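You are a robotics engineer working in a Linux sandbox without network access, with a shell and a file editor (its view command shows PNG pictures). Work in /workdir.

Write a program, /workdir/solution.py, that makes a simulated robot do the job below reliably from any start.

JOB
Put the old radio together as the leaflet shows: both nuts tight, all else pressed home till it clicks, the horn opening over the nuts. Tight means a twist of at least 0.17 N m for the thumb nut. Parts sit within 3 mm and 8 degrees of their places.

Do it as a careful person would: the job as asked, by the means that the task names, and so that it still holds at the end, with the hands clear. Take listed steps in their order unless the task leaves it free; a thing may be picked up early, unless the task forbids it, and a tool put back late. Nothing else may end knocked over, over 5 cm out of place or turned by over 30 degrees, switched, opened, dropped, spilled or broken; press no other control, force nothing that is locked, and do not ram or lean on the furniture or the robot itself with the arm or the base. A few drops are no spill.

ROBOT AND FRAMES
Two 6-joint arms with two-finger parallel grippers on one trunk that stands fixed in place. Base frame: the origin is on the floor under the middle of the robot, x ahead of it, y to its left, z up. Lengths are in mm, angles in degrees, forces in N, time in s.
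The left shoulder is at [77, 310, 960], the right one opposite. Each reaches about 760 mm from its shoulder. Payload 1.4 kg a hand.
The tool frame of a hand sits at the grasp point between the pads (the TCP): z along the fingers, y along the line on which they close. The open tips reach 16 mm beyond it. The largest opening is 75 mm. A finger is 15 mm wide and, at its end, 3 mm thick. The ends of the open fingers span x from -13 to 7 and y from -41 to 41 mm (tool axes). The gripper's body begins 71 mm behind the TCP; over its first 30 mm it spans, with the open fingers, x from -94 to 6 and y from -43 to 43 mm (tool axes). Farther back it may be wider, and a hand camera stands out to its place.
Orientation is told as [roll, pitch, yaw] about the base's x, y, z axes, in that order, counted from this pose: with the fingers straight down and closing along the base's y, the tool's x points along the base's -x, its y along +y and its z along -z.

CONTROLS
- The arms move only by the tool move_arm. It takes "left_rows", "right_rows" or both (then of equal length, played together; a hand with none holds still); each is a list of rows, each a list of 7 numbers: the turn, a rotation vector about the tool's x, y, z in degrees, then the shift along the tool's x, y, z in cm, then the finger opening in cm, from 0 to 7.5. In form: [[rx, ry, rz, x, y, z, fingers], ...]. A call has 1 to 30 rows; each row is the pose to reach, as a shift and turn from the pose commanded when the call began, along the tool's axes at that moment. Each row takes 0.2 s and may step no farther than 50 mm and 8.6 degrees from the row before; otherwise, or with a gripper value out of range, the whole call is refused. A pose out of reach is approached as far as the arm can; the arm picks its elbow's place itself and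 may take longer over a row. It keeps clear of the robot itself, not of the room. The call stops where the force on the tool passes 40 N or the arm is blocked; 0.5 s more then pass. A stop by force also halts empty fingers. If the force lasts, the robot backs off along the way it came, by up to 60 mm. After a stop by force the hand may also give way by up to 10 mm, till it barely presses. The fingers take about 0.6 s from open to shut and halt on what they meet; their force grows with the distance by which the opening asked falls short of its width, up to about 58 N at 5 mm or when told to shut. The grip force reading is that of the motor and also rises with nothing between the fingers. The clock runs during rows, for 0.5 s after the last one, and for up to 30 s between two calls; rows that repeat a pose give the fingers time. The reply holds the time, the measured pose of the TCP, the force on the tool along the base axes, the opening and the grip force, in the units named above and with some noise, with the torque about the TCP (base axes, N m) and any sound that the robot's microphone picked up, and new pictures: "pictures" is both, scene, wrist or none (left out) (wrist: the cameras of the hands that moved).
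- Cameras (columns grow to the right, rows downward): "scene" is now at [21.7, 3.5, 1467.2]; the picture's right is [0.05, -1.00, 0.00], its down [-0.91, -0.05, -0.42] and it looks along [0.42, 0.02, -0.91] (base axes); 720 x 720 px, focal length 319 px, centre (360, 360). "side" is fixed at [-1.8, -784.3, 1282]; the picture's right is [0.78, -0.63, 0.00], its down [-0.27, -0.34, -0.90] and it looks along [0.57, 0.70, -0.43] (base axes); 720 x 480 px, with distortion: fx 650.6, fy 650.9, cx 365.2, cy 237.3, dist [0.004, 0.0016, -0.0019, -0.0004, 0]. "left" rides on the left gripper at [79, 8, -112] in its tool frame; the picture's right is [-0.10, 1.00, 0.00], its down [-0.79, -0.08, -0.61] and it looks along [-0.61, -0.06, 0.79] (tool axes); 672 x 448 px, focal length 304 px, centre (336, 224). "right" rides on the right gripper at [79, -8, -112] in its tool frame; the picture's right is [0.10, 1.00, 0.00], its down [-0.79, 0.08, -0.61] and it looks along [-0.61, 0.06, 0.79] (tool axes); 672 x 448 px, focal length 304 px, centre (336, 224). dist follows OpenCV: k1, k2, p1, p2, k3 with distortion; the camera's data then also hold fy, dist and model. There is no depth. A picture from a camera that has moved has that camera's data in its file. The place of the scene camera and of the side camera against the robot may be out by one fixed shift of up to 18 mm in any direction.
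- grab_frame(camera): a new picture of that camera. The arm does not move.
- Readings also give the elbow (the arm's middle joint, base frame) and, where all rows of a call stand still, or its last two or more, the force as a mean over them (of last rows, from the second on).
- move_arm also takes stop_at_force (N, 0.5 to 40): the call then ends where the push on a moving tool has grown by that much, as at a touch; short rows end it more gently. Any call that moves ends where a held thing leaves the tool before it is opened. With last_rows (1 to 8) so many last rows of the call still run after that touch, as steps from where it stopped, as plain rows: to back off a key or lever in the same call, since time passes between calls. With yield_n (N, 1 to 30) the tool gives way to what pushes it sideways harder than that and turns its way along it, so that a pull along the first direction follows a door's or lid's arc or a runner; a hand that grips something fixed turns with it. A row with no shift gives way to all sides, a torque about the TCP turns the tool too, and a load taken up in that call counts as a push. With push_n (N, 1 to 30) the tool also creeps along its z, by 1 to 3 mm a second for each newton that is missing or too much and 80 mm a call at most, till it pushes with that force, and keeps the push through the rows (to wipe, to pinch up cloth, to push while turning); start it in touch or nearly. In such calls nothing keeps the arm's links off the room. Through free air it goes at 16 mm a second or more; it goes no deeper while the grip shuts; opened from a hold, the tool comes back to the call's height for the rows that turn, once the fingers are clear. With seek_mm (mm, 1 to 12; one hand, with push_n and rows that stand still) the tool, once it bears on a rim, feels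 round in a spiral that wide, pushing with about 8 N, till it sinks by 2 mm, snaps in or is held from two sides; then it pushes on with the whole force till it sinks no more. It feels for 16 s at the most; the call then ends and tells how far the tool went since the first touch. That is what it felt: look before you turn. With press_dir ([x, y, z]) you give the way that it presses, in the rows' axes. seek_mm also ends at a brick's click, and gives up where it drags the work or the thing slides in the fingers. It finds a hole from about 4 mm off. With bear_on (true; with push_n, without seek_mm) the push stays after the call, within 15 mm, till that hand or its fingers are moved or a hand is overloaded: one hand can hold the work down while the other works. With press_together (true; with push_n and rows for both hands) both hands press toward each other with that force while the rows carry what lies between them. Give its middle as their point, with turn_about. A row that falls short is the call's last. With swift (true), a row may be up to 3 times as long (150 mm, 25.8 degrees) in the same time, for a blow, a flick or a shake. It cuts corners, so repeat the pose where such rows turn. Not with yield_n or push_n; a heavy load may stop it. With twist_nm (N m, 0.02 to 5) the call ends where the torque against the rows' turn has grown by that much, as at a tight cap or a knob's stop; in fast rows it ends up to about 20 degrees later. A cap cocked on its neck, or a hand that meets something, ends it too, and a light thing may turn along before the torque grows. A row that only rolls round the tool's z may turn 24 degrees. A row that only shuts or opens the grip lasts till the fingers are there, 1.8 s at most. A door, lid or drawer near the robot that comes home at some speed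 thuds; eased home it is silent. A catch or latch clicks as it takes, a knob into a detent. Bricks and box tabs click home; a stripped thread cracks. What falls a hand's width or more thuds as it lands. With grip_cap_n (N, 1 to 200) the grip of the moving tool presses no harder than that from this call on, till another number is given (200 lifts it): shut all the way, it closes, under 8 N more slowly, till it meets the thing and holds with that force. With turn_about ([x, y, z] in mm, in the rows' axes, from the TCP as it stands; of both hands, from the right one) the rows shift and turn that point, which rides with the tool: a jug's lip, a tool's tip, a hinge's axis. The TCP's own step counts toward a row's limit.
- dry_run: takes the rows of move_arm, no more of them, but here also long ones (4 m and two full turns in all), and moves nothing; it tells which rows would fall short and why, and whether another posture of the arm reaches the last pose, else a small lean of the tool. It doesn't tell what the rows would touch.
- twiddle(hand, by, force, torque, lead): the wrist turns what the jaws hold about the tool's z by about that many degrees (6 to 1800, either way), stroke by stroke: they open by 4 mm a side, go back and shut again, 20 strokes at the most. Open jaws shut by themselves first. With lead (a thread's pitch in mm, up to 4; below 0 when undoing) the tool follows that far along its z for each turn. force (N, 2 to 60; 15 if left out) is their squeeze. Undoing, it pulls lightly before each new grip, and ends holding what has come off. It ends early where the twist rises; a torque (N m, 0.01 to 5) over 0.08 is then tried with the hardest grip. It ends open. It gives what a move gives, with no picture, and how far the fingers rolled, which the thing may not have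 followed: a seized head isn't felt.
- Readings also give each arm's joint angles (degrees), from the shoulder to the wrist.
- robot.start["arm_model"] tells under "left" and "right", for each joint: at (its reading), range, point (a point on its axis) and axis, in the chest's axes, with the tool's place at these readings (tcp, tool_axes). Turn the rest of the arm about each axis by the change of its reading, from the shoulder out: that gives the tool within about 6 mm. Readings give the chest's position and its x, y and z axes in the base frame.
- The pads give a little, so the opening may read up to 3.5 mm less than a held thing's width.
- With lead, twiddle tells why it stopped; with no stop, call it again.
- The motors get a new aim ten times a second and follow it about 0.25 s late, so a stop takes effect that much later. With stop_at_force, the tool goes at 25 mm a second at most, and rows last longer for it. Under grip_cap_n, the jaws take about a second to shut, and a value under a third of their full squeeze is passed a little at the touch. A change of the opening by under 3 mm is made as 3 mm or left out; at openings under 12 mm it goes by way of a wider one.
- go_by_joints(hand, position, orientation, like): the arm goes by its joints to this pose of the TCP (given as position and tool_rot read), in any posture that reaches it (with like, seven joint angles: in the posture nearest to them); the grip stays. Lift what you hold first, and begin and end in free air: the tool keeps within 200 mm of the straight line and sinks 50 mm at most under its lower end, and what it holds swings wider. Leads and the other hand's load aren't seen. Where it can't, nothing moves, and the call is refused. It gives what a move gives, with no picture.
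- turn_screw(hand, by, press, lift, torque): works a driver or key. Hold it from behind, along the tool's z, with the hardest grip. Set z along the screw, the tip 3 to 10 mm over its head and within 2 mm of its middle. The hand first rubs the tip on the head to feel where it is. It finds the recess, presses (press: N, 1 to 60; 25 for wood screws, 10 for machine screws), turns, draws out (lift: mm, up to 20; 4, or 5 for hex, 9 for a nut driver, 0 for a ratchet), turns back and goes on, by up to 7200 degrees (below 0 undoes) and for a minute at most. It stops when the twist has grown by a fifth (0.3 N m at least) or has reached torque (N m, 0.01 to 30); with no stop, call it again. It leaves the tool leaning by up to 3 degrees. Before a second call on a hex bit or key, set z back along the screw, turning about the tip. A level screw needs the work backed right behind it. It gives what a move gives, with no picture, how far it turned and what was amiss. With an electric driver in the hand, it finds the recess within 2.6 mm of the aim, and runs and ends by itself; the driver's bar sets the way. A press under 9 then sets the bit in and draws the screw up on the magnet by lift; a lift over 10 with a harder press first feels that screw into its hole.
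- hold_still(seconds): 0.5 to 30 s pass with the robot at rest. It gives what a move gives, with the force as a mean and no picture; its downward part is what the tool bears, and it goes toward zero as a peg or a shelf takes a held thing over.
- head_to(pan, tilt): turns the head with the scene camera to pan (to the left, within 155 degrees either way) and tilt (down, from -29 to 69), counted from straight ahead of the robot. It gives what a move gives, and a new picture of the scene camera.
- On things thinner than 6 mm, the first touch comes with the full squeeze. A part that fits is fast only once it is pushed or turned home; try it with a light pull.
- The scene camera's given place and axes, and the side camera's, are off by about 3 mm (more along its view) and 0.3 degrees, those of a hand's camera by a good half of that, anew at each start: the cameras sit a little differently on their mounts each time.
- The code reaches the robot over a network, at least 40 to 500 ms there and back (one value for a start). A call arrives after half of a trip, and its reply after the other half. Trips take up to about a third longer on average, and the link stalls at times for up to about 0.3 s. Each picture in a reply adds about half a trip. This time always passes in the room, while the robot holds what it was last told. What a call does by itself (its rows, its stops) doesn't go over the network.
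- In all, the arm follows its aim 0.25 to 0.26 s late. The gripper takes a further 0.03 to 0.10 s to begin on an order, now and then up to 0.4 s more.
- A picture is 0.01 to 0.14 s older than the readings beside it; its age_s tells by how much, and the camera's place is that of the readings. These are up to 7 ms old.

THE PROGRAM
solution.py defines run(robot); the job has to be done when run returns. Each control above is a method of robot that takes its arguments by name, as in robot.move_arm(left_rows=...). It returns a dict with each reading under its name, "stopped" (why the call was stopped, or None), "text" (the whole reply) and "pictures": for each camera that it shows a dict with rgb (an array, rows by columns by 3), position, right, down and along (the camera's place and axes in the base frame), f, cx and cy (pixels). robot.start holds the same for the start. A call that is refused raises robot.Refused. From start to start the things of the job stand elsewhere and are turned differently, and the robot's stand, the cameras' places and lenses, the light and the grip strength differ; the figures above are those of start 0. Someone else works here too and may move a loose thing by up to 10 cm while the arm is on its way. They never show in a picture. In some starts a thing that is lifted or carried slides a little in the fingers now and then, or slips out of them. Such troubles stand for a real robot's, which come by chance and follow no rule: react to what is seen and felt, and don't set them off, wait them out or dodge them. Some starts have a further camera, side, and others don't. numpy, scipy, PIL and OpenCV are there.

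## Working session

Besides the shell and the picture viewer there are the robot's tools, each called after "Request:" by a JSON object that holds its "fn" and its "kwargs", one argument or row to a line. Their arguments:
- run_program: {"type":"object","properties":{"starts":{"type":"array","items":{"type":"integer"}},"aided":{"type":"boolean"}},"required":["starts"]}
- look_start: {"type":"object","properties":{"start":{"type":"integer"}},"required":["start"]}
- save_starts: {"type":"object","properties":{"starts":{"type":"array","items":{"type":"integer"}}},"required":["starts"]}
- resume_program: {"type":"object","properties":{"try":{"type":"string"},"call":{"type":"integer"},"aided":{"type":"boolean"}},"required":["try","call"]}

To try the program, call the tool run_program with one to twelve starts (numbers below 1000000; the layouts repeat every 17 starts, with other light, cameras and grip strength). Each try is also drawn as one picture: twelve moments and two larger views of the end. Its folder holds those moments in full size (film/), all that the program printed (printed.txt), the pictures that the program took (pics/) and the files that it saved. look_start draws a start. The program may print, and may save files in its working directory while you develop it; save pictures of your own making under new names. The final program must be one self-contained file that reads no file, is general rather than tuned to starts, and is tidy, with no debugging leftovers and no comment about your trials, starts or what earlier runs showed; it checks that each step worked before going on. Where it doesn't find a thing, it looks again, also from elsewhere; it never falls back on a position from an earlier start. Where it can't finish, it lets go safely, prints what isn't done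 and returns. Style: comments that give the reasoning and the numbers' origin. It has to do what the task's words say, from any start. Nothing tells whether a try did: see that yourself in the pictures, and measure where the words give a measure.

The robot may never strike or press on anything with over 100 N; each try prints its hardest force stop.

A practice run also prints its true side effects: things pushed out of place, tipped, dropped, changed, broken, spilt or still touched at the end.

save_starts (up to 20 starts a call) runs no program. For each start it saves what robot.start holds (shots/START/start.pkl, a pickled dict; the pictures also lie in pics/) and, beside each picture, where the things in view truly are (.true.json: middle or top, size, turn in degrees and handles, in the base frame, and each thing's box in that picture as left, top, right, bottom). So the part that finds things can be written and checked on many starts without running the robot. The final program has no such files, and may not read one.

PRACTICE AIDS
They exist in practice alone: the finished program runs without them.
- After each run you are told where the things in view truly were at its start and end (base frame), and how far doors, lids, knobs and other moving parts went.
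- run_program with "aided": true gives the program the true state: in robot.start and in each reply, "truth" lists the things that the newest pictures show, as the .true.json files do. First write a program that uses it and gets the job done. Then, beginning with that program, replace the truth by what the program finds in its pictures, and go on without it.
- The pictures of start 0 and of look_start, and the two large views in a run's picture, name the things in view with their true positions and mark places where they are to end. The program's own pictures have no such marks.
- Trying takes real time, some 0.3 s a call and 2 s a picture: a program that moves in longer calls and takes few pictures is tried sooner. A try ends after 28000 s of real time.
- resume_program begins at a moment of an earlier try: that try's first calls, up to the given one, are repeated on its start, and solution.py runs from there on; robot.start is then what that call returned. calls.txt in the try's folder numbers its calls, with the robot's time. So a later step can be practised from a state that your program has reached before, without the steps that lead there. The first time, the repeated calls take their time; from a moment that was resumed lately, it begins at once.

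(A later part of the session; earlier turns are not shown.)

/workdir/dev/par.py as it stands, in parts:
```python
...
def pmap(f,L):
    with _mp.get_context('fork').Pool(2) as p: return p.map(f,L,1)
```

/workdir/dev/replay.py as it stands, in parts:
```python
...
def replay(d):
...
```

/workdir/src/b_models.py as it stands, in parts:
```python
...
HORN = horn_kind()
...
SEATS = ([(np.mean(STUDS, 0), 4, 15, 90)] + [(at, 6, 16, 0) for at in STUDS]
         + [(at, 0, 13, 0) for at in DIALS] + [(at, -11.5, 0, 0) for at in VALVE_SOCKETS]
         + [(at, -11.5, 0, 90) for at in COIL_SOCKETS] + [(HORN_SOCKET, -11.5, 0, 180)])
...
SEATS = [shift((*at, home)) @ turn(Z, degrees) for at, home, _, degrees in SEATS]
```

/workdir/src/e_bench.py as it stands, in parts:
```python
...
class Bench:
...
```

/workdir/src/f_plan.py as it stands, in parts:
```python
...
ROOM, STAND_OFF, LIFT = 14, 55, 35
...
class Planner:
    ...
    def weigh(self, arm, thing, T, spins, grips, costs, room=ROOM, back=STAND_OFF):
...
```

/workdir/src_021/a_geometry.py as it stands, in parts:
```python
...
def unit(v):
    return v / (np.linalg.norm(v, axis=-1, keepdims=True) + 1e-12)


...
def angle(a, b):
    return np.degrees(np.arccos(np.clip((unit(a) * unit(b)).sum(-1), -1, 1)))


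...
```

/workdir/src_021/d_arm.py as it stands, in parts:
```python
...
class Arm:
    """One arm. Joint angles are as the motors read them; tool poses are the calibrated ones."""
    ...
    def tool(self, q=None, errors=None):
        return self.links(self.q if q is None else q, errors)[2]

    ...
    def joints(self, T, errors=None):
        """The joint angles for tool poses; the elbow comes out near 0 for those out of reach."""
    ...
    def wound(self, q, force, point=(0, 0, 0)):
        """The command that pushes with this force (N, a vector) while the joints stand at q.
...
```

```bash
cd /workdir; for s in 35 37 39 43; do echo == $s; awk '/STEP 11/,0' runs/021_start$s/log.txt | grep -E "PLAN|push|SETBACK|FITTED|RESULT|seen|lined" | cut -c1-250 | head -64; done
```

```text
== 35
 369.0 PLAN horn R grip 392 at [-28.2   0.  148.2] z [-0.64, -0.0, -0.77] cost 5.8 take 1.4 put 4.5 final
 408.0   lined up: tilt 40 eye [-100.3   -9.9  196.2] gap 22.0
 408.0 STATE lined11 call 151
 421.6   seen [-2.5  2.9 -7.3]
 425.7     push (5, [([581.0, -162.0, 894.0], -89.0, 0)], array([2.1, 2. , 3.1])) -> [1.9 1.8 1.6] turn [ 0.2 -0.4  0.8] F [-3.6, -1.8, 5.6] T [0.0, -0.06, 0.08] lag [0.  0.8 0.2 4.9 0.2 0.6] 
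 427.9     push (7, [([581.0, -162.0, 894.0], -89.0, 0)], array([1.5, 1.5, 3. ])) -> [1.1 1.4 1. ] turn [ 0.3 -0.6  0.7] F [4.5, 0.9, 10.0] T [-0.03, 0.18, 0.07] lag [-0.   0.9  0.3  6.7  0.5  0.4] 
 430.1     push (9, [([580.0, -162.0, 894.0], -89.0, 0)], array([ 1.1, -0. ,  2.2])) -> [ 0.   0.1 -0.1] turn [ 0.4 -0.5  0.7] F [3.5, 0.7, 10.6] T [-0.15, 0.15, -0.04] lag [0.1 1.1 0.3 8.5 0.7 0.4] 
 432.4     push (11, [([580.0, -162.0, 894.0], -89.0, 0)], array([0.5, 1.2, 1.6])) -> [-1.3  1.1 -1. ] turn [ 0.4 -0.4  0.9] F [-0.7, -1.5, 9.8] T [-0.12, -0.09, -0.04] lag [-0.   1.1  0.5 10.2  0.9  0.5] 
 434.7     push (13, [([580.0, -162.0, 894.0], -89.0, 0)], array([0.6, 0.8, 1.4])) -> [-1.9  0.7 -1.6] turn [ 0.4 -0.3  0.8] F [-0.7, -0.3, 11.9] T [-0.11, -0.08, -0.01] lag [-0.   1.2  0.8 11.8  1.3  0.4] 
 437.1     push (15, [([580.0, -162.0, 894.0], -89.0, 0)], array([ 0.6, -0.3,  1.2])) -> [-3.  -0.3 -2.1] turn [ 0.4 -0.1  0.8] F [3.5, 1.6, 15.3] T [-0.11, 0.04, -0.05] lag [ 0.1  1.3  1.1 13.3  1.5  0.4] 
 439.4     push (17, [([580.0, -163.0, 894.0], -89.0, 1)], array([-1.3,  0.3, -1.2])) -> [-6.   0.3 -4.6] turn [0.5 0.2 0.8] F [6.5, 1.8, 16.1] T [-0.07, -0.01, 0.0] lag [ 0.1  1.6  0.6 15.4  1.7  0.3] 
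 441.7     push (19, [([580.0, -163.0, 894.0], -89.0, 1)], array([-1.5,  0.4, -1.9])) -> [-8.2  0.6 -5.3] turn [0.6 0.8 1. ] F [6.3, 1.2, 19.4] T [-0.02, -0.14, 0.04] lag [ 0.1  1.7  1.  16.6  1.7  0.3] 
 443.9     push (21, [([579.0, -163.0, 894.0], -89.0, 1)], array([-2.4,  1. , -2.3])) -> [-11.    1.3  -5.8] turn [0.7 1.4 0.9] F [6.8, 0.9, 20.4] T [-0.02, -0.13, 0.04] lag [ 0.1  1.9  1.3 18.   2.   0.1] 
 446.4     push (23, [([579.0, -163.0, 893.0], -89.0, 1)], array([-2.8,  0.6, -4.8])) -> [-13.7   0.9  -8.1] turn [0.8 2.1 1. ] F [4.7, 0.6, 21.6] T [-0.11, -0.02, -0.05] lag [ 0.1  2.   1.2 19.7  2.2  0.1] 
 449.2     push (25, [([579.0, -163.0, 894.0], -90.0, 1)], array([-3.3,  0.8, -8.5])) -> [-17.5   1.2 -11.3] turn [0.9 3.2 1. ] F [4.0, -0.3, 21.5] T [-0.09, -0.13, -0.07] lag [ 0.1  1.9  1.6 21.1  2.4 -0.2] 
 455.0     push (0, [([581.0, -161.0, 894.0], -90.0, 0)], array([-0.2,  2.3,  2.2])) -> [-0.1  4.   2.1] turn [ 0.8 -0.   0.4] F [0.0, -1.3, 5.9] T [0.14, 0.05, 0.06] lag [ 0.1  0.2  0.1 -0.1 -0.9 -0.1] 
 462.9   seen [-3.5  4.3 -6.4]
 499.6   lined up: tilt 30 eye [-93.3 -12.  213.8] gap 22.1
 516.5   seen [-4.2 -1.9  0.2]
 539.2   lined up: tilt 34 eye [-94.6 -12.8 209.7] gap 22.0
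 552.5   seen [-3.   3.5 -6.5]
 564.8   lined up: tilt 34 eye [-91.7 -13.9 208.3] gap 22.0
 578.8   seen [-2.9  3.2 -7.1]
 582.8     push (5, [([581.0, -162.0, 894.0], -90.0, 0)], array([2.3, 0.5, 3.2])) -> [2.1 0.7 1.9] turn [ 0.3 -0.4  0.7] F [5.1, 0.8, 8.4] T [-0.08, 0.19, 0.06] lag [0.2 0.8 0.2 4.3 0.1 0.7] 
 585.2     push (7, [([580.0, -162.0, 894.0], -90.0, 0)], array([1.3, 1.8, 2.6])) -> [1.  2.  0.9] turn [ 0.4 -0.6  0.8] F [4.5, 1.3, 10.4] T [-0.1, 0.18, 0.03] lag [0.1 1.  0.  6.1 0.4 0.6] 
 587.8     push (9, [([581.0, -162.0, 894.0], -90.0, 0)], array([1. , 0.7, 2. ])) -> [-0.2  1.1  0.1] turn [ 0.5 -0.4  0.7] F [4.7, 2.3, 12.0] T [-0.11, 0.03, 0.01] lag [0.1 1.  0.4 7.4 0.5 0.5] 
 590.3     push (11, [([580.0, -162.0, 894.0], -90.0, 0)], array([0.6, 1.3, 2. ])) -> [-1.6  1.4 -0.2] turn [ 0.4 -0.2  0.8] F [-0.5, 0.2, 8.7] T [-0.09, -0.02, 0.06] lag [0.  0.9 1.1 8.5 0.9 0.5] 
 592.7     push (13, [([580.0, -162.0, 894.0], -90.0, 0)], array([0.3, 1.4, 1.5])) -> [-2.6  1.6 -0.9] turn [ 0.5 -0.1  0.8] F [-0.3, 0.1, 10.1] T [-0.12, -0.06, 0.02] lag [-0.   1.   1.3 10.   1.1  0.4] 
 595.0     push (15, [([580.0, -163.0, 894.0], -90.0, 1)], array([-0.1, -0.8,  0.3])) -> [-3.4 -0.1 -2.4] turn [ 0.6 -0.1  0.6] F [4.5, 0.5, 16.2] T [-0.15, 0.1, -0.01] lag [ 0.2  1.5  0.6 12.2  1.3  0.3] 
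 597.4     push (17, [([580.0, -163.0, 894.0], -90.0, 1)], array([-1.4,  0.7, -1. ])) -> [-6.1  1.1 -3.8] turn [0.6 0.3 0.8] F [4.3, 1.0, 14.6] T [-0.05, -0.07, -0.01] lag [ 0.1  1.7  0.6 13.4  1.6  0.4] 
 599.9     push (19, [([579.0, -163.0, 894.0], -90.0, 1)], array([-1.6,  0.1, -2. ])) -> [-8.4  0.9 -4.6] turn [0.7 1.  0.6] F [0.9, -0.3, 16.0] T [-0.08, -0.17, -0.01] lag [ 0.1  1.5  1.3 14.3  1.7  0.1] 
 602.5     push (21, [([579.0, -163.0, 894.0], -90.0, 1)], array([-2.7,  0.4, -3. ])) -> [-11.3   1.3  -5.6] turn [0.8 1.5 0.8] F [3.0, 0.1, 18.5] T [-0.12, -0.01, -0.01] lag [ 0.2  1.9  1.1 16.   1.8  0.2] 
 605.0     push (23, [([579.0, -163.0, 893.0], -90.0, 1)], array([-1.7,  0.5, -3.6])) -> [-12.    1.4  -6.2] turn [0.9 2.  0.7] F [3.6, 0.6, 21.7] T [-0.2, -0.01, -0.09] lag [ 0.2  1.9  1.6 17.3  2.1  0.1] 
 607.7     push (25, [([579.0, -163.0, 893.0], -90.0, 1)], array([-2. ,  1.1, -6.6])) -> [-14.9   1.7  -8.9] turn [0.8 2.8 0.8] F [3.1, 0.3, 21.0] T [-0.19, -0.16, -0.04] lag [ 0.1  1.7  2.1 18.6  2.5  0.1] 
 610.1     push (27, [([578.0, -164.0, 894.0], -90.0, 2)], array([-4.1,  0.7, -8.6])) -> [-19.9   1.7 -10.3] turn [1.  3.8 0.7] F [2.8, 0.7, 21.5] T [-0.06, -0.22, -0.01] lag [ 0.1  1.9  2.1 20.1  2.5 -0.3] 
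 616.2     push (0, [([580.0, -161.0, 895.0], -90.0, 0)], array([-0.6,  3.1,  1.4])) -> [-1.8  4.5  1.7] turn [0.7 0.5 0.4] F [-4.2, -1.3, 3.5] T [0.16, -0.12, 0.09] lag [-0.  -0.4  1.2 -1.  -0.9 -0.1] 
 624.6   seen [-3.2  3.7 -6.9]
 650.9   SETBACK the way is out of reach
 688.3 PLAN horn R grip 347 at [-28.3  -0.1 148.7] z [-0.51, -0.17, -0.85] cost 8.1 take 3.5 put 3.9 final
 735.2   lined up: tilt 33 eye [-94.  -11.7 211.8] gap 22.5
 735.2 STATE lined11 call 297
 748.2   seen [-1.3 -0.  -8.9]
 752.6     push (5, [([580.0, -164.0, 895.0], -88.0, 1)], array([2. , 0.2, 1.7])) -> [1.4 0.1 0.6] turn [-0.1 -0.2 -0.6] F [6.5, 0.6, 9.8] T [-0.24, 0.38, -0.05] lag [-0.   0.6  0.4  4.   0.4 -0.7] 
 755.4     push (7, [([580.0, -163.0, 894.0], -88.0, 1)], array([1.9, 0.4, 0.9])) -> [ 0.8 -0.1 -0.5] turn [-0.2 -0.2 -0.6] F [5.7, 0.6, 10.4] T [-0.21, 0.4, -0.03] lag [-0.1  0.4  0.9  5.2  0.4 -0.8] 
 757.8     push (9, [([580.0, -163.0, 895.0], -88.0, 1)], array([ 0.1, -0.4,  0.7])) -> [-1.9 -1.2 -0.9] turn [-0.3  0.  -0.6] F [-2.2, -1.0, 6.3] T [-0.11, 0.0, 0.0] lag [-0.   0.6  1.2  6.4  0.3 -0.9] 
 760.3     push (11, [([580.0, -164.0, 894.0], -88.0, 1)], array([-0.3, -0.3,  0.1])) -> [-2.4 -1.4 -2. ] turn [-0.3 -0.2 -0.4] F [-0.2, -1.0, 8.0] T [-0.12, 0.04, -0.01] lag [-0.   1.   0.7  8.7  0.2 -0.8] 
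 762.8     push (13, [([579.0, -164.0, 894.0], -88.0, 1)], array([-0.7, -0.1, -0.5])) -> [-3.2 -1.3 -2.9] turn [-0.3 -0.2 -0.4] F [6.5, 0.6, 13.7] T [-0.16, 0.09, -0.01] lag [-0.   1.2  0.5 10.4  0.1 -0.9] 
 765.4     push (15, [([579.0, -164.0, 894.0], -88.0, 1)], array([-0.9,  0.2, -1. ])) -> [-3.8 -1.6 -3.7] turn [-0.5 -0.2 -0.4] F [5.4, 1.3, 15.0] T [-0.16, -0.01, 0.03] lag [-0.1  1.4  0.6 11.9  0.2 -1. ] 
 768.0     push (17, [([579.0, -164.0, 894.0], -88.0, 1)], array([-1.6, -0.2, -2.1])) -> [-5.6 -2.4 -4.9] turn [-0.6  0.1 -0.2] F [6.5, 0.5, 14.3] T [-0.04, -0.13, -0.01] lag [-0.1  1.6  0.6 13.3  0.  -1. ] 
 771.0     push (19, [([579.0, -164.0, 894.0], -88.0, 1)], array([-1. , -1.8, -3.5])) -> [-6.8 -4.4 -6.3] turn [-0.7  0.6 -0.2] F [2.2, 1.2, 14.6] T [-0.09, -0.29, -0.01] lag [ 0.1  1.3  1.5 14.2 -0.2 -1. ] 
 773.9     push (21, [([579.0, -164.0, 894.0], -88.0, 2)], array([-2.1, -1.2, -4.1])) -> [-9.4 -4.4 -7. ] turn [-0.9  1.  -0.1] F [1.2, 0.3, 16.8] T [-0.09, -0.23, 0.01] lag [ 0.1  1.4  1.7 15.8 -0.1 -1. ] 
 776.8     push (23, [([578.0, -165.0, 894.0], -89.0, 2)], array([-2.5, -1.5, -4.7])) -> [-10.5  -5.3  -7.9] turn [-1.   1.1 -0.1] F [8.0, 1.0, 21.8] T [-0.13, -0.07, 0.01] lag [ 0.1  2.   1.1 17.9 -0.1 -1.1] 
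 779.8     push (25, [([579.0, -164.0, 894.0], -89.0, 2)], array([-1.9, -1.3, -5. ])) -> [-11.2  -5.7  -8.3] turn [-1.2  1.5 -0.1] F [7.6, 0.6, 22.5] T [-0.13, -0.14, 0.01] lag [ 0.1  2.1  1.4 19.1 -0.3 -1.1] 
 782.9     push (27, [([578.0, -165.0, 894.0], -90.0, 2)], array([-3.6, -2.3, -8.3])) -> [-15.4  -8.  -11.2] turn [-1.8  2.3 -0.2] F [9.2, 1.9, 22.9] T [-0.12, -0.17, -0.01] lag [ 0.1  2.3  1.3 20.5 -0.1 -1.2] 
 785.9     push (29, [([578.0, -165.0, 894.0], -90.0, 2)], array([ -4.1,  -1.6, -10.6])) -> [-18.7  -8.6 -13.1] turn [-2.2  3.2 -0.1] F [5.9, 0.6, 23.5] T [-0.11, -0.27, 0.05] lag [ 0.   2.3  1.6 22.  -0.1 -1.4] 
 791.0     push (0, [([584.0, -166.0, 896.0], -89.0, 3)], array([ 5.3, -4. , -0.2])) -> [ 8.4 -6.7 -0.8] turn [-1.2 -1.4 -0.3] F [-0.8, -0.9, 3.7] T [-0.32, -0.17, 0.02] lag [ 0.   0.1 -0.5  1.5  1.4  0.6] 
 798.4   seen [-1.  -0.2 -7.9]
 802.6   SETBACK it did not click
 804.1 PLAN horn R grip 191 at [ 0.   0.2 46.8] z [-0.0, -0.77, -0.64] cost 4.2 take 0.0 put 0.0 final
 812.6   SETBACK the fingers met something
 924.1   SETBACK it is not to be found
 924.1 RESULT 11 False
== 37
 322.8 PLAN horn R grip 392 at [-28.2   0.  148.2] z [-0.64, -0.0, -0.77] cost 5.8 take 1.4 put 4.5 final
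 384.0   lined up: tilt 40 eye [-102.5  -14.2  194.8] gap 22.0
 384.0 STATE lined11 call 139
 397.0   seen [-3.3 -1.  -0.3]
 429.5   lined up: tilt 46 eye [-103.   -12.5  185.6] gap 22.0
 443.6   seen [-1.  -0.2 -9.1]
 447.7     push (5, [([580.0, -143.0, 895.0], -89.0, 0)], array([1.5, 2.2, 2.7])) -> [0.6 0.9 1.1] turn [-0.3 -0.2  0.5] F [2.4, 0.4, 5.5] T [-0.1, 0.12, -0.04] lag [-0.2  0.5  0.7  4.7  0.8  0.4] 
 450.8     push (7, [([580.0, -143.0, 894.0], -89.0, 0)], array([1.9, 0.9, 1.7])) -> [ 0.7 -0.2 -0.3] turn [-0.2 -0.3  0.5] F [5.5, 2.4, 8.7] T [-0.11, 0.21, -0.07] lag [-0.1  0.6  0.7  6.9  0.9  0.4] 
 453.9     push (9, [([580.0, -144.0, 894.0], -89.0, 1)], array([1. , 0.6, 0.8])) -> [-1.3 -0.6 -1.5] turn [-0.2 -0.   0.5] F [1.1, 0.3, 7.7] T [-0.12, 0.02, -0.03] lag [-0.1  0.5  1.1  8.5  1.2  0.3] 
 457.0     push (11, [([580.0, -144.0, 894.0], -89.0, 1)], array([-0.2,  0.9,  0.2])) -> [-2.7  0.1 -2.6] turn [ 0.1 -0.1  0.7] F [6.5, 2.5, 10.9] T [-0.13, 0.08, -0.05] lag [-0.1  1.   0.5 11.1  1.2  0.3] 
 460.0     push (13, [([579.0, -144.0, 894.0], -89.0, 1)], array([-0.5,  0.8,  0.5])) -> [-4.7  0.2 -2.6] turn [0.3 0.4 0.8] F [2.0, 0.6, 8.6] T [-0.08, -0.21, -0.05] lag [-0.   1.1  1.2 12.1  1.2  0.2] 
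 463.3     push (15, [([580.0, -144.0, 894.0], -89.0, 1)], array([-0.2,  1.3, -0.8])) -> [-6.2  0.7 -4.1] turn [0.3 0.8 1. ] F [2.3, 1.0, 14.1] T [-0.02, -0.17, -0.03] lag [-0.   0.9  1.7 13.7  1.3  0.2] 
 466.9     push (17, [([579.0, -145.0, 894.0], -89.0, 2)], array([-2.7,  1.2, -2.7])) -> [-10.7   0.5  -6. ] turn [0.4 1.5 1.1] F [7.0, 1.4, 14.8] T [0.0, -0.14, -0.03] lag [-0.1  1.3  1.5 15.4  1.5  0. ] 
 470.0     push (19, [([579.0, -145.0, 894.0], -89.0, 2)], array([-2.1,  0.4, -3.6])) -> [-12.3  -0.4  -6.9] turn [0.4 2.2 1. ] F [5.4, 1.8, 17.9] T [-0.03, -0.11, -0.08] lag [-0.1  1.3  2.  16.8  1.9 -0.2] 
 473.3     push (21, [([579.0, -145.0, 894.0], -89.0, 1)], array([-1.2, -0.1, -4. ])) -> [-13.5  -0.9  -7.5] turn [0.5 2.8 1.1] F [4.5, 1.7, 20.6] T [-0.02, -0.17, -0.08] lag [ 0.   1.4  2.6 18.4  1.9 -0.2] 
 476.6     push (23, [([579.0, -145.0, 894.0], -89.0, 2)], array([-2.2,  0.3, -6.8])) -> [-16.3  -0.5 -10.3] turn [0.5 3.3 1.2] F [3.7, 1.3, 20.1] T [0.01, -0.29, -0.07] lag [ 0.   1.7  2.2 20.8  2.1 -0.3] 
 483.7     push (0, [([580.0, -143.0, 895.0], -90.0, 0)], array([0.2, 4. , 1.4])) -> [-0.1  4.1  1.4] turn [0.2 0.1 0.5] F [4.2, 0.1, 4.4] T [-0.06, 0.05, 0.0] lag [-0.2 -0.3  0.8 -0.5 -0.4  0. ] 
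 491.0   seen [-0.8 -0.6 -9.3]
 495.6   SETBACK it did not click
 498.0 PLAN horn R grip 191 at [ 0.   0.2 46.8] z [-0.0, -0.77, -0.64] cost 4.1 take 0.0 put 0.0 final
 513.9     push (5, [([580.0, -142.0, 895.0], -93.0, 1)], array([-0.5,  0.4, -1.1])) -> [-1.6 -0.3 -2.1] turn [-0.4  1.2 -0.5] F [-8.5, 0.9, 5.7] T [0.19, 0.12, -0.01] lag [-0.   0.2  0.5 -0.4 -3.8 -0.8] 
 517.8     push (7, [([580.0, -142.0, 895.0], -93.0, 1)], array([-0.6,  0.3, -1.2])) -> [-1.8 -0.7 -2.6] turn [-0.5  1.2 -0.6] F [5.9, -1.2, 7.8] T [0.09, 0.2, 0.03] lag [-0.1  0.8 -0.1  0.2 -5.5 -1. ] 
 521.3     push (9, [([580.0, -142.0, 894.0], -93.0, 1)], array([-0.9,  0.1, -1.3])) -> [-2.  -1.  -3.2] turn [-0.5  1.2 -0.6] F [0.6, 0.1, 7.8] T [0.25, 0.16, 0.01] lag [-0.1  1.2 -0.6  0.6 -7.2 -1.1] 
 524.8     push (11, [([580.0, -142.0, 894.0], -93.0, 1)], array([-1. , -0.2, -2. ])) -> [-2.2 -1.5 -4.3] turn [-0.7  1.3 -0.7] F [-2.4, 0.8, 11.0] T [0.19, 0.18, 0.0] lag [-0.   1.7 -1.3  1.3 -8.7 -1.2] 
 528.1     push (13, [([580.0, -143.0, 894.0], -93.0, 0)], array([-0.3, -0.4, -2.4])) -> [-2.  -2.1 -5.1] turn [-1.   1.7 -0.7] F [5.0, 0.2, 13.7] T [-0.09, 0.15, 0.02] lag [ -0.    1.5  -0.3   0.5 -10.2  -1.2] 
 531.8     push (15, [([580.0, -142.0, 894.0], -93.0, 0)], array([-0.9,  0.5, -2.7])) -> [-2.6 -1.7 -5.8] turn [-1.4  1.7 -0.8] F [-2.9, 0.5, 15.0] T [0.31, 0.12, 0.0] lag [ -0.1   2.2  -1.1   1.3 -11.5  -1.4] 
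 535.1     push (17, [([581.0, -143.0, 893.0], -92.0, 0)], array([ 0. , -0.6, -3.9])) -> [-2.  -3.2 -7.4] turn [-1.7  2.  -0.7] F [4.6, -0.4, 18.8] T [-0.06, 0.3, 0.1] lag [ -0.1   1.8  -0.1   0.6 -13.1  -1.2] snap
 540.8     push (0, [([581.0, -143.0, 893.0], -92.0, 0)], array([ 0.3,  1. , -0.3])) -> [-0.8  0.8 -0.2] turn [-0.2  1.3 -0.9] F [-3.2, 0.1, -0.9] T [0.29, 0.19, -0.03] lag [-0.1  0.2 -0.3  0.1  0.2 -1.6] snap
 544.8 FITTED horn rel [0.3 0.1 0.9] [-0.5  0.2 -0.1] truth [([581.0, -143.0, 893.0], -92.0, 0)]
 544.8 RESULT 11 True
== 39
 267.7 PLAN horn R grip 392 at [-28.2   0.  148.2] z [-0.64, -0.0, -0.77] cost 6.1 take 1.4 put 4.7 final
 277.3   SETBACK it slipped out of the fingers
 302.9 PLAN horn R grip 369 at [-16.8   0.   79.8] z [0.64, 0.0, -0.77] cost 27.3 take 0.9 put 1.1 spare
 335.7 PLAN horn R grip 347 at [-28.3  -0.1 148.7] z [-0.51, -0.17, -0.85] cost 8.7 take 3.9 put 4.1 final
 386.7   lined up: tilt 34 eye [-94.  -11.2 213.9] gap 22.6
 386.7 STATE lined11 call 149
 399.4   seen [-0.9 -0.  -9.4]
 403.3     push (5, [([580.0, -213.0, 895.0], -88.0, 1)], array([1.7, 0.7, 1.7])) -> [ 0.4 -0.   0.8] turn [-0.2  0.1  0. ] F [-5.2, -0.4, 1.9] T [-0.09, -0.13, -0.05] lag [-0.1  0.2  1.2  3.2 -0.  -0.2] 
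 405.3     push (7, [([580.0, -213.0, 895.0], -88.0, 1)], array([ 0.8, -0.6,  1.4])) -> [-0.4 -1.5 -0. ] turn [-0.2 -0.1 -0.1] F [2.1, 0.4, 7.0] T [-0.17, -0.01, 0.02] lag [-0.   0.7  0.5  5.4 -0.2 -0.3] 
 407.5     push (9, [([580.0, -213.0, 894.0], -88.0, 1)], array([-0.4, -0.3,  0.2])) -> [-2.1 -1.6 -1.5] turn [-0.4 -0.1  0. ] F [4.2, 0.3, 11.0] T [-0.16, 0.21, 0.05] lag [-0.   1.2 -0.1  7.3 -0.3 -0.3] 
 409.6     push (11, [([580.0, -213.0, 894.0], -88.0, 0)], array([ 0.3,  0.2, -0.4])) -> [-2.9 -1.6 -2.2] turn [-0.5  0.3 -0. ] F [-1.7, -0.7, 9.9] T [-0.14, -0.02, 0.0] lag [-0.1  0.9  0.9  8.1 -0.3 -0.5] 
 412.1     push (13, [([580.0, -213.0, 894.0], -88.0, 1)], array([-0.2, -0.8, -0.4])) -> [-3.7 -3.  -2.6] turn [-0.6  0.2  0.1] F [-0.2, 0.2, 11.1] T [-0.12, -0.09, -0.02] lag [-0.   1.5  0.4 10.2 -0.5 -0.3] 
 414.6     push (15, [([580.0, -213.0, 894.0], -88.0, 1)], array([-0.5,  0. , -1.4])) -> [-5.  -2.8 -3.8] turn [-0.9  0.5  0.1] F [5.2, 0.7, 16.0] T [-0.09, -0.01, 0.06] lag [-0.1  1.6  0.5 11.5 -0.4 -0.5] 
 417.5     push (17, [([580.0, -213.0, 894.0], -88.0, 1)], array([-0.2, -1.2, -2.8])) -> [-6.8 -4.4 -5. ] turn [-1.   1.1  0.1] F [2.4, 0.1, 15.5] T [-0.1, -0.23, -0.02] lag [-0.   1.1  1.7 12.2 -0.7 -0.5] 
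 419.9     push (19, [([579.0, -213.0, 894.0], -89.0, 1)], array([-1.8, -1. , -4.2])) -> [-10.1  -5.3  -6.4] turn [-1.3  1.6  0.2] F [5.7, -0.5, 19.5] T [-0.07, -0.21, 0.12] lag [-0.   1.4  1.5 13.9 -0.6 -0.5] 
 422.3     push (21, [([579.0, -213.0, 893.0], -89.0, 1)], array([-1.6, -1.7, -5.2])) -> [-11.4  -6.9  -7.4] turn [-1.7  2.   0.2] F [3.2, 0.2, 19.4] T [-0.13, -0.14, 0.01] lag [-0.   1.6  1.7 15.4 -0.7 -0.4] 
 424.6     push (23, [([579.0, -214.0, 893.0], -90.0, 1)], array([-1.4, -2. , -6.1])) -> [-12.9  -7.8  -8.3] turn [-1.9  2.5  0.2] F [3.0, 0.3, 22.5] T [-0.2, -0.27, -0.01] lag [ 0.1  1.8  1.8 17.  -0.9 -0.6] 
 426.9     push (25, [([579.0, -214.0, 894.0], -90.0, 1)], array([-2.4, -2.1, -9. ])) -> [-15.8  -9.5 -11. ] turn [-2.6  3.   0. ] F [4.9, -0.3, 22.3] T [-0.13, -0.28, 0.04] lag [ 0.   2.1  1.3 19.  -0.5 -0.6] 
 429.2     push (27, [([578.0, -214.0, 894.0], -91.0, 2)], array([ -2.8,  -2.9, -11.2])) -> [-19.  -11.4 -12.7] turn [-2.9  3.9  0.1] F [7.8, 0.4, 24.9] T [-0.13, -0.27, 0.05] lag [ 0.1  2.1  1.7 20.4 -0.9 -0.7] 
 431.4     push (29, [([577.0, -214.0, 894.0], -91.0, 2)], array([ -4.7,  -2.9, -11.6])) -> [-23.6 -13.8 -12.8] turn [-3.8  4.8  0.3] F [13.4, 1.2, 30.0] T [-0.18, -0.14, 0.14] lag [ 0.   2.7  1.4 22.2 -0.7 -0.5] 
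 437.0     push (0, [([581.0, -212.0, 893.0], -92.0, 0)], array([ 1.4, -3.9, -5.5])) -> [  0.8 -10.1  -4.9] turn [-2.5  0.2 -0.2] F [5.6, 5.3, 4.0] T [-1.29, 0.13, -0.35] lag [-0.4 -0.9  0.7 -0.4  2.4  0.9] snap
 440.8 FITTED horn rel [-2.6  3.2 -0.3] [ 1.6  0.7 -1.9] truth [([576.0, -214.0, 893.0], -93.0, 0)]
 440.8 RESULT 11 True
== 43
 329.5 PLAN horn R grip 191 at [ 0.   0.2 46.8] z [-0.0, -0.77, -0.64] cost 5.8 take 1.1 put 4.7 final
 371.0   lined up: tilt 50 eye [ -5.2 -36.2 193.2] gap 14.0
 371.0 STATE lined11 call 142
 383.8   seen [-0.7  0.2 -9.5]
 387.6     push (5, [([582.0, -134.0, 894.0], -90.0, 0)], array([0.3, 0.9, 1.5])) -> [0.1 0.6 0.3] turn [ 0.1  0.2 -0.3] F [-2.5, -1.3, 6.4] T [-0.16, 0.03, 0.0] lag [-0.   0.8 -0.5  0.2 -4.3 -0.4] 
 390.1     push (7, [([582.0, -134.0, 894.0], -90.0, 0)], array([-0.1,  0.6,  1. ])) -> [-0.3  0.1 -0.6] turn [ 0.1  0.  -0.4] F [3.7, -0.5, 8.7] T [-0.24, 0.18, 0.03] lag [-0.   1.6 -1.7  1.1 -6.  -0.7] 
 392.5     push (9, [([582.0, -134.0, 894.0], -89.0, 0)], array([0.1, 0.3, 1.1])) -> [-0.2 -0.5 -1. ] turn [-0.1  0.2 -0.2] F [-6.5, 0.6, 9.3] T [0.17, 0.08, 0.0] lag [-0.1  1.  -0.  -0.3 -7.5 -0.3] 
 394.7     push (11, [([583.0, -134.0, 894.0], -89.0, 0)], array([0.3, 0.1, 0.5])) -> [-0.2 -0.7 -2. ] turn [ 0.   0.3 -0.1] F [-6.2, 0.4, 11.6] T [0.09, 0.03, -0.02] lag [-0.1  0.7  0.9 -0.9 -9.2 -0.1] 
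 397.0     push (13, [([582.0, -134.0, 894.0], -89.0, 0)], array([0. , 0.5, 0.2])) -> [-0.5 -0.6 -2.7] turn [-0.1  0.3 -0.1] F [4.4, -1.4, 13.9] T [-0.11, 0.1, -0.04] lag [ -0.1   0.9   0.7  -0.8 -10.8  -0.2] 
 399.5     push (15, [([583.0, -134.0, 894.0], -89.0, 0)], array([ 0.5,  0. , -0.2])) -> [-0.1 -1.3 -3.4] turn [-0.2  0.3 -0. ] F [-4.5, 0.5, 16.5] T [0.0, 0.06, 0.0] lag [ -0.1   0.5   1.9  -1.6 -12.4   0. ] 
 402.0     push (17, [([582.0, -134.0, 894.0], -89.0, 0)], array([-0. , -0. , -0.4])) -> [-0.4 -1.6 -4.1] turn [-0.3  0.  -0.1] F [5.1, 0.3, 18.3] T [-0.18, 0.09, -0.01] lag [ -0.1   1.5   0.5  -0.5 -14.   -0.1] 
 404.7     push (19, [([582.0, -134.0, 894.0], -89.0, 0)], array([ 0.4, -0.8, -1.1])) -> [-0.3 -2.5 -5.1] turn [-0.5  0.4 -0.2] F [-3.4, 1.0, 21.4] T [0.02, 0.04, 0.01] lag [ -0.    0.9   2.   -1.8 -15.5  -0. ] 
 407.3     push (21, [([583.0, -134.0, 893.0], -89.0, 0)], array([ 0.1,  0.1, -2.1])) -> [-0.5 -2.  -6.6] turn [-0.7  0.1 -0.5] F [3.8, 0.2, 20.5] T [0.02, 0.22, 0.02] lag [ -0.1   2.2  -0.4   0.3 -17.1  -0.6] snap
 412.0     push (0, [([583.0, -134.0, 893.0], -89.0, 0)], array([0.4, 0.8, 1.9])) -> [0.1 1.3 1.8] turn [ 0.8  0.3 -0.1] F [-8.4, 0.2, -0.8] T [0.16, 0.01, -0.03] lag [ 0.  -0.6  1.2 -0.9 -0.8  0. ] snap
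 416.7 FITTED horn rel [ 0.6  0.1 -0. ] [ 0.2 -0.5 -0.1] truth [([583.0, -134.0, 893.0], -89.0, 0)]
 416.7 RESULT 11 True
```

```bash
cd /workdir; cat > dev/t33.py <<'E'
import os;os.environ['OMP_NUM_THREADS']='1';os.environ['OPENBLAS_NUM_THREADS']='1'
exec(open('/workdir/dev/lib.py').read());exec(open('/workdir/dev/replay.py').read());from par import pmap
def TRACE(*a): pass
B=pickle.load(open('dev/benches.pkl','rb'))
def tilt(T): return angle(T[:3,2],-Z)*(1 if T[2,0]<0 else -1)
def one(d):
    b=Bench();b.cabinet,b.table,b.wall,b.rim,Ts=B[d];b.wall-=10
    for th,seat in zip(b.things,SEATS): th.place=seat
    arms=[Arm(_R,'left'),Arm(_R,'right')]
    for a in arms: a.errors[8]=b.table-740
    P=Planner(b,arms);s=d[-8:]+' cab %s\n'%b.cabinet[:2,3]
    th=b.things[11];T=b.cabinet@th.place;k=HORN
    G=np.arange(len(k.grips));S=0*G
    for arm in arms:
        c=P.weigh(arm,th,T,S,G,np.zeros(len(G)),ROOM,STAND_OFF)
        tools=T@k.grips;q=arm.joints(tools)
        w=np.abs(arm.wound(q,unit(T[:3,3]-tools[:,:3,3]))-q).max(1);fmax=20/w
        for wd in np.unique(k.widths):
            g=np.flatnonzero((k.widths==wd)&np.isfinite(c))
            if len(g):
                g=g[np.argsort(c[g]-np.minimum(fmax[g],35)/4)][:3]
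                s+='   %s w%.0f '%(arm.name[0],wd)+' '.join('[g%d %+.0f az%.0f c%.1f F%.0f]'%(i,tilt(tools[i]),np.degrees(np.arctan2(tools[i,1,2],tools[i,0,2])),c[i],fmax[i]) for i in g)+'\n'
    print(s,end='',flush=True)
pmap(one,[d for d in B if len(sys.argv)==1 or d[-2:] in sys.argv[1:]])
E
python dev/t33.py; grep -B1 -A12 -i "blocked" runs/021_start35/replies.txt | head -50
```

```text
_start10 cab [540.4    9.29]
   l w26 [g573 +76 az-70 c0.7 F23] [g572 +77 az-60 c0.4 F19] [g542 +64 az-57 c0.7 F20]
   r w14 [g191 -50 az90 c1.4 F24] [g192 -60 az90 c2.0 F22] [g193 -70 az90 c6.2 F22]
   r w16 [g554 +76 az82 c2.4 F35] [g553 +83 az75 c2.5 F37] [g552 +90 az69 c2.6 F31]
   r w22 [g392 +40 az-0 c1.1 F25]
   r w26 [g265 +62 az67 c0.5 F37] [g245 +76 az69 c0.8 F39] [g287 +48 az62 c1.8 F41]
_start15 cab [536.1   57.07]
   l w26 [g573 +76 az-70 c0.4 F25] [g543 +62 az-67 c1.4 F26] [g542 +64 az-56 c0.4 F21]
   r w14 [g191 -50 az90 c0.9 F24] [g192 -60 az90 c1.1 F23] [g193 -70 az90 c3.1 F23]
   r w16 [g554 +76 az83 c1.5 F42] [g553 +83 az76 c1.4 F32] [g552 +90 az69 c2.1 F28]
   r w26 [g265 +62 az67 c0.4 F34] [g245 +76 az69 c0.6 F33] [g287 +48 az63 c1.8 F36]
_start17 cab [591.05 -35.87]
   r w16 [g552 +90 az69 c3.8 F36]
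   r w26 [g244 +77 az59 c0.6 F32] [g264 +64 az56 c0.6 F32] [g245 +76 az69 c2.2 F41]
_start18 cab [528.07 -47.63]
   l w26 [g572 +77 az-60 c0.5 F18] [g573 +76 az-70 c2.7 F21] [g542 +64 az-57 c3.8 F19]
   r w14 [g191 -50 az90 c1.9 F24] [g192 -60 az90 c4.9 F22]
   r w22 [g347 +32 az18 c1.1 F28] [g392 +40 az-0 c0.4 F24]
   r w26 [g287 +48 az62 c0.8 F37] [g264 +64 az56 c0.4 F33] [g244 +77 az59 c0.6 F33]
_start20 cab [531.27 -28.8 ]
   l w26 [g572 +77 az-59 c0.4 F19] [g573 +76 az-70 c1.4 F22] [g542 +64 az-57 c1.6 F19]
   r w14 [g191 -50 az90 c1.5 F24] [g192 -60 az90 c2.9 F22]
   r w16 [g552 +90 az69 c3.8 F35]
   r w22 [g392 +40 az-0 c0.4 F24] [g347 +32 az18 c1.8 F28]
   r w26 [g265 +62 az67 c0.5 F34] [g287 +48 az62 c0.9 F38] [g245 +76 az69 c1.1 F43]
_start19 cab [531.01  32.88]
   l w14 [g191 -50 az-91 c0.4 F24] [g218 -50 az-76 c0.9 F25] [g192 -60 az-91 c0.7 F22]
   l w16 [g201 -55 az-46 c0.4 F33] [g170 -47 az-51 c0.3 F31] [g506 -65 az18 c1.4 F34]
   l w19 [g20 +50 az-1 c0.3 F46] [g67 +60 az14 c0.4 F42] [g103 +70 az29 c0.6 F42]
   l w22 [g30 +40 az-1 c0.3 F55] [g726 +43 az-23 c0.3 F44] [g693 +42 az-49 c0.3 F47]
   l w26 [g737 +42 az-19 c0.3 F36] [g44 +40 az-1 c0.3 F44] [g699 +41 az-42 c0.3 F53]
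   r w14 [g1 +90 az-1 c2.6 F24] [g50 +90 az14 c2.4 F19]
   r w16 [g325 -50 az-3 c1.9 F32] [g326 -60 az-6 c2.6 F29] [g613 -47 az48 c1.6 F24]
   r w19 [g18 +70 az-1 c0.5 F38] [g19 +60 az-1 c0.7 F50] [g67 +60 az14 c0.4 F33]
   r w22 [g27 +70 az-1 c0.5 F34] [g108 +42 az46 c0.9 F35] [g71 +52 az15 c0.5 F32]
   r w26 [g694 +81 az-7 c1.4 F38] [g41 +70 az-1 c0.5 F31] [g158 +61 az77 c0.4 F30]
_start21 cab [594.2  -94.19]
   r w26 [g244 +77 az59 c0.9 F39] [g264 +64 az56 c1.3 F38]
_start22 cab [528.2  -90.87]
   l w26 [g572 +77 az-59 c2.6 F18]
   r w22 [g347 +32 az18 c0.8 F28] [g393 +30 az-0 c1.8 F30] [g392 +40 az-0 c0.4 F24]
   r w26 [g286 +52 az51 c0.4 F36] [g264 +64 az56 c0.4 F38] [g319 +41 az41 c0.4 F34]
_start23 cab [534.94 -38.12]
   l w26 [g572 +77 az-59 c0.5 F18] [g573 +76 az-69 c3.0 F21] [g542 +64 az-56 c4.1 F19]
   r w14 [g191 -50 az90 c3.4 F24]
   r w22 [g392 +40 az-0 c0.5 F24] [g347 +32 az18 c2.3 F28]
   r w26 [g264 +64 az56 c0.4 F32] [g265 +62 az67 c0.5 F33] [g244 +77 az59 c0.6 F33]
_start24 cab [585.67  23.21]
   l w26 [g572 +77 az-58 c1.2 F20]
   r w16 [g553 +83 az77 c2.6 F37] [g552 +90 az70 c2.6 F31]
   r w26 [g245 +76 az70 c1.4 F39] [g244 +77 az60 c0.5 F28] [g264 +64 az57 c0.5 F28]
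_start25 cab [542.67   3.96]
   l w26 [g573 +76 az-70 c1.0 F23] [g572 +77 az-59 c0.4 F19] [g542 +64 az-57 c1.0 F20]
   r w14 [g191 -50 az90 c2.0 F24] [g192 -60 az90 c3.0 F22]
   r w16 [g553 +83 az75 c2.7 F37] [g554 +76 az83 c2.8 F34] [g552 +90 az69 c2.8 F32]
   r w22 [g392 +40 az-0 c1.1 F25]
   r w26 [g265 +62 az67 c0.5 F37] [g245 +76 az69 c0.8 F40] [g264 +64 az56 c0.4 F29]
_start26 cab [526.69 -14.07]
   l w26 [g573 +76 az-68 c0.6 F22] [g572 +77 az-58 c0.4 F19] [g542 +64 az-55 c0.7 F19]
   r w14 [g191 -50 az91 c1.7 F24] [g192 -60 az91 c3.4 F22]
   r w16 [g552 +90 az70 c3.7 F35]
   r w22 [g392 +40 az1 c0.5 F24] [g347 +32 az19 c2.4 F28]
   r w26 [g265 +62 az68 c0.5 F34] [g245 +76 az70 c1.1 F43] [g287 +48 az64 c1.1 F38]
_start28 cab [580.83  63.31]
   l w26 [g572 +77 az-59 c0.5 F21] [g542 +64 az-56 c2.4 F21] [g573 +76 az-69 c4.1 F25]
   r w16 [g553 +83 az76 c1.5 F32] [g552 +90 az69 c2.1 F28]
   r w26 [g245 +76 az70 c0.8 F34] [g244 +77 az59 c0.4 F26] [g264 +64 az57 c0.5 F26]
_start29 cab [532.69 -84.48]
   l w26 [g572 +77 az-60 c2.6 F18]
   r w22 [g347 +32 az18 c1.0 F28] [g392 +40 az-1 c0.4 F24] [g393 +30 az-1 c3.1 F30]
   r w26 [g286 +52 az50 c0.4 F35] [g264 +64 az56 c0.4 F38] [g244 +77 az59 c0.9 F38]
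_start31 cab [542.69  55.11]
   l w26 [g573 +76 az-69 c0.4 F25] [g542 +64 az-56 c0.4 F21] [g572 +77 az-59 c0.4 F20]
   r w14 [g191 -50 az90 c1.3 F24] [g192 -60 az90 c1.4 F23] [g193 -70 az90 c3.4 F23]
   r w16 [g554 +76 az83 c1.6 F43] [g553 +83 az76 c1.5 F32] [g552 +90 az69 c2.1 F28]
   r w26 [g265 +62 az67 c0.5 F35] [g245 +76 az69 c0.6 F34] [g286 +52 az51 c0.4 F26]
_start33 cab [538.28  19.02]
   l w26 [g573 +76 az-70 c0.6 F23] [g572 +77 az-59 c0.4 F20] [g542 +64 az-56 c0.5 F20]
   r w14 [g191 -50 az90 c1.2 F24] [g192 -60 az90 c1.5 F22] [g193 -70 az90 c4.1 F22]
   r w16 [g554 +76 az83 c2.1 F37] [g553 +83 az76 c2.3 F36] [g552 +90 az69 c2.5 F31]
   r w22 [g392 +40 az-0 c1.3 F25]
   r w26 [g265 +62 az67 c0.5 F38] [g245 +76 az69 c0.7 F38] [g287 +48 az63 c1.7 F40]
stops so far: 1
stopped in row 4 (right hand): the arm was blocked; the commanded pose is now the measured one
=== 180 move_arm {'right_rows': 4}
t: 414.3
left_position: [489.7, -30.9, 950.8]
left_tool_rot: [-26.8, -34.2, -32.8]
left_ft_force: [-0.1, 0.3, 0.6]
left_wrist_torque: [0.03, -0.05, 0.0]
left_finger_gap: 74.8
left_grasp_force: 0.0
left_joint angles: [29.3, 43.7, 0.0, 57.9, 45.7, 61.3, -3.2]
left_elbow: [235.9, 200.8, 1150.9]
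right_position: [602.9, -154.4, 949.2]
right_tool_rot: [4.4, -42.8, -3.6]
--
stops so far: 2
stopped in row 4 (right hand): the arm was blocked; the commanded pose is now the measured one
=== 250 move_arm {'right_rows': 4}
t: 532.2
left_position: [487.9, -31.0, 949.4]
left_tool_rot: [-26.7, -33.8, -32.9]
left_ft_force: [0.5, 0.2, 0.4]
left_wrist_torque: [0.0, -0.02, 0.0]
left_finger_gap: 74.8
left_grasp_force: 0.1
left_joint angles: [29.5, 43.6, 0.0, 58.2, 45.9, 61.5, -3.2]
left_elbow: [235.9, 200.1, 1150.9]
right_position: [603.0, -155.3, 948.2]
right_tool_rot: [4.6, -37.3, -3.5]
--
stops so far: 3
stopped in row 1 (right hand): the arm was blocked; the commanded pose is now the measured one
=== 330 move_arm {'right_rows': 4}
t: 667.7
left_position: [485.6, -8.5, 968.2]
left_tool_rot: [-35.1, -28.9, -28.0]
left_ft_force: [-0.4, 0.2, 0.2]
left_wrist_torque: [0.0, 0.0, 0.0]
left_finger_gap: 74.8
left_grasp_force: 0.0
left_joint angles: [25.3, 45.9, 0.0, 50.9, 56.1, 53.6, -3.0]
left_elbow: [248.9, 210.0, 1144.0]
right_position: [608.2, -161.0, 946.8]
right_tool_rot: [14.5, -34.9, -12.4]
```

```bash
cd /workdir; python - <<'E'
s=open('dev/t33.py').read()
s=s.replace("fmax=20/w\n","fmax=20/w\n        dr=np.linalg.norm((arm.tool(arm.wound(q,21*unit(T[:3,3]-tools[:,:3,3])))-tools)[:,:2,3],axis=1)*(tools[:,2,3]-T[2,3])/150\n")
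s=s.replace("np.minimum(fmax[g],35)/4)","np.minimum(fmax[g],35)/4+dr[g]/6)").replace("F%.0f]'","F%.0f d%.0f]'").replace("c[i],fmax[i])","c[i],fmax[i],dr[i])")
open('dev/t33.py','w').write(s)
E
python dev/t33.py 17 18 19 21 22 28 31
```

```text
_start17 cab [591.05 -35.87]
   r w16 [g552 +90 az69 c3.8 F36 d15]
   r w26 [g245 +76 az69 c2.2 F41 d10] [g244 +77 az59 c0.6 F32 d17] [g264 +64 az56 c0.6 F32 d34]
_start19 cab [531.01  32.88]
   l w14 [g191 -50 az-91 c0.4 F24 d10] [g192 -60 az-91 c0.7 F22 d8] [g218 -50 az-76 c0.9 F25 d11]
   l w16 [g231 -75 az-56 c1.3 F33 d8] [g506 -65 az18 c1.4 F34 d12] [g527 -61 az23 c0.4 F29 d12]
   l w19 [g103 +70 az29 c0.6 F42 d19] [g102 +80 az29 c1.9 F40 d14] [g646 +80 az-61 c0.8 F34 d19]
   l w22 [g32 +20 az-1 c0.4 F258 d3] [g73 +33 az26 c0.4 F87 d14] [g728 +25 az-40 c0.4 F80 d17]
   l w26 [g46 +20 az-1 c0.4 F247 d9] [g85 +25 az34 c0.7 F99 d13] [g84 +33 az23 c0.4 F79 d21]
   r w14 [g1 +90 az-1 c2.6 F24 d10] [g50 +90 az14 c2.4 F19 d14]
   r w16 [g325 -50 az-3 c1.9 F32 d17] [g326 -60 az-6 c2.6 F29 d13] [g9 +90 az-1 c2.8 F26 d16]
   r w19 [g18 +70 az-1 c0.5 F38 d26] [g19 +60 az-1 c0.7 F50 d25] [g17 +80 az-1 c1.7 F31 d23]
   r w22 [g722 +81 az-9 c2.1 F41 d13] [g27 +70 az-1 c0.5 F34 d34] [g26 +80 az-1 c1.3 F29 d29]
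   r w26 [g694 +81 az-7 c1.4 F38 d13] [g733 +80 az-4 c1.0 F32 d22] [g734 +71 az-7 c2.3 F42 d26]
_start21 cab [594.2  -94.19]
   r w26 [g244 +77 az59 c0.9 F39 d11] [g264 +64 az56 c1.3 F38 d29]
_start18 cab [528.07 -47.63]
   l w26 [g573 +76 az-70 c2.7 F21 d40] [g572 +77 az-60 c0.5 F18 d53] [g542 +64 az-57 c3.8 F19 d69]
   r w14 [g191 -50 az90 c1.9 F24 d10] [g192 -60 az90 c4.9 F22 d8]
   r w22 [g347 +32 az18 c1.1 F28 d70] [g392 +40 az-0 c0.4 F24 d79]
   r w26 [g245 +76 az69 c1.3 F39 d10] [g244 +77 az59 c0.6 F33 d16] [g265 +62 az67 c0.5 F32 d27]
_start22 cab [528.2  -90.87]
   l w26 [g572 +77 az-59 c2.6 F18 d55]
   r w22 [g347 +32 az18 c0.8 F28 d69] [g451 +32 az-18 c3.5 F33 d59] [g393 +30 az-0 c1.8 F30 d65]
   r w26 [g244 +77 az59 c0.9 F40 d12] [g245 +76 az69 c1.8 F32 d12] [g264 +64 az56 c0.4 F38 d29]
_start28 cab [580.83  63.31]
   l w26 [g572 +77 az-59 c0.5 F21 d41] [g573 +76 az-69 c4.1 F25 d28] [g542 +64 az-56 c2.4 F21 d57]
   r w16 [g553 +83 az76 c1.5 F32 d13] [g552 +90 az69 c2.1 F28 d18]
   r w26 [g245 +76 az70 c0.8 F34 d16] [g244 +77 az59 c0.4 F26 d28] [g264 +64 az57 c0.5 F26 d45]
_start31 cab [542.69  55.11]
   l w26 [g573 +76 az-69 c0.4 F25 d31] [g572 +77 az-59 c0.4 F20 d44] [g543 +62 az-67 c2.8 F26 d46]
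   r w14 [g191 -50 az90 c1.3 F24 d11] [g192 -60 az90 c1.4 F23 d8] [g193 -70 az90 c3.4 F23 d5]
   r w16 [g554 +76 az83 c1.6 F43 d10] [g553 +83 az76 c1.5 F32 d13] [g552 +90 az69 c2.1 F28 d18]
   r w26 [g245 +76 az69 c0.6 F34 d17] [g265 +62 az67 c0.5 F35 d34] [g244 +77 az59 c0.4 F26 d29]
```

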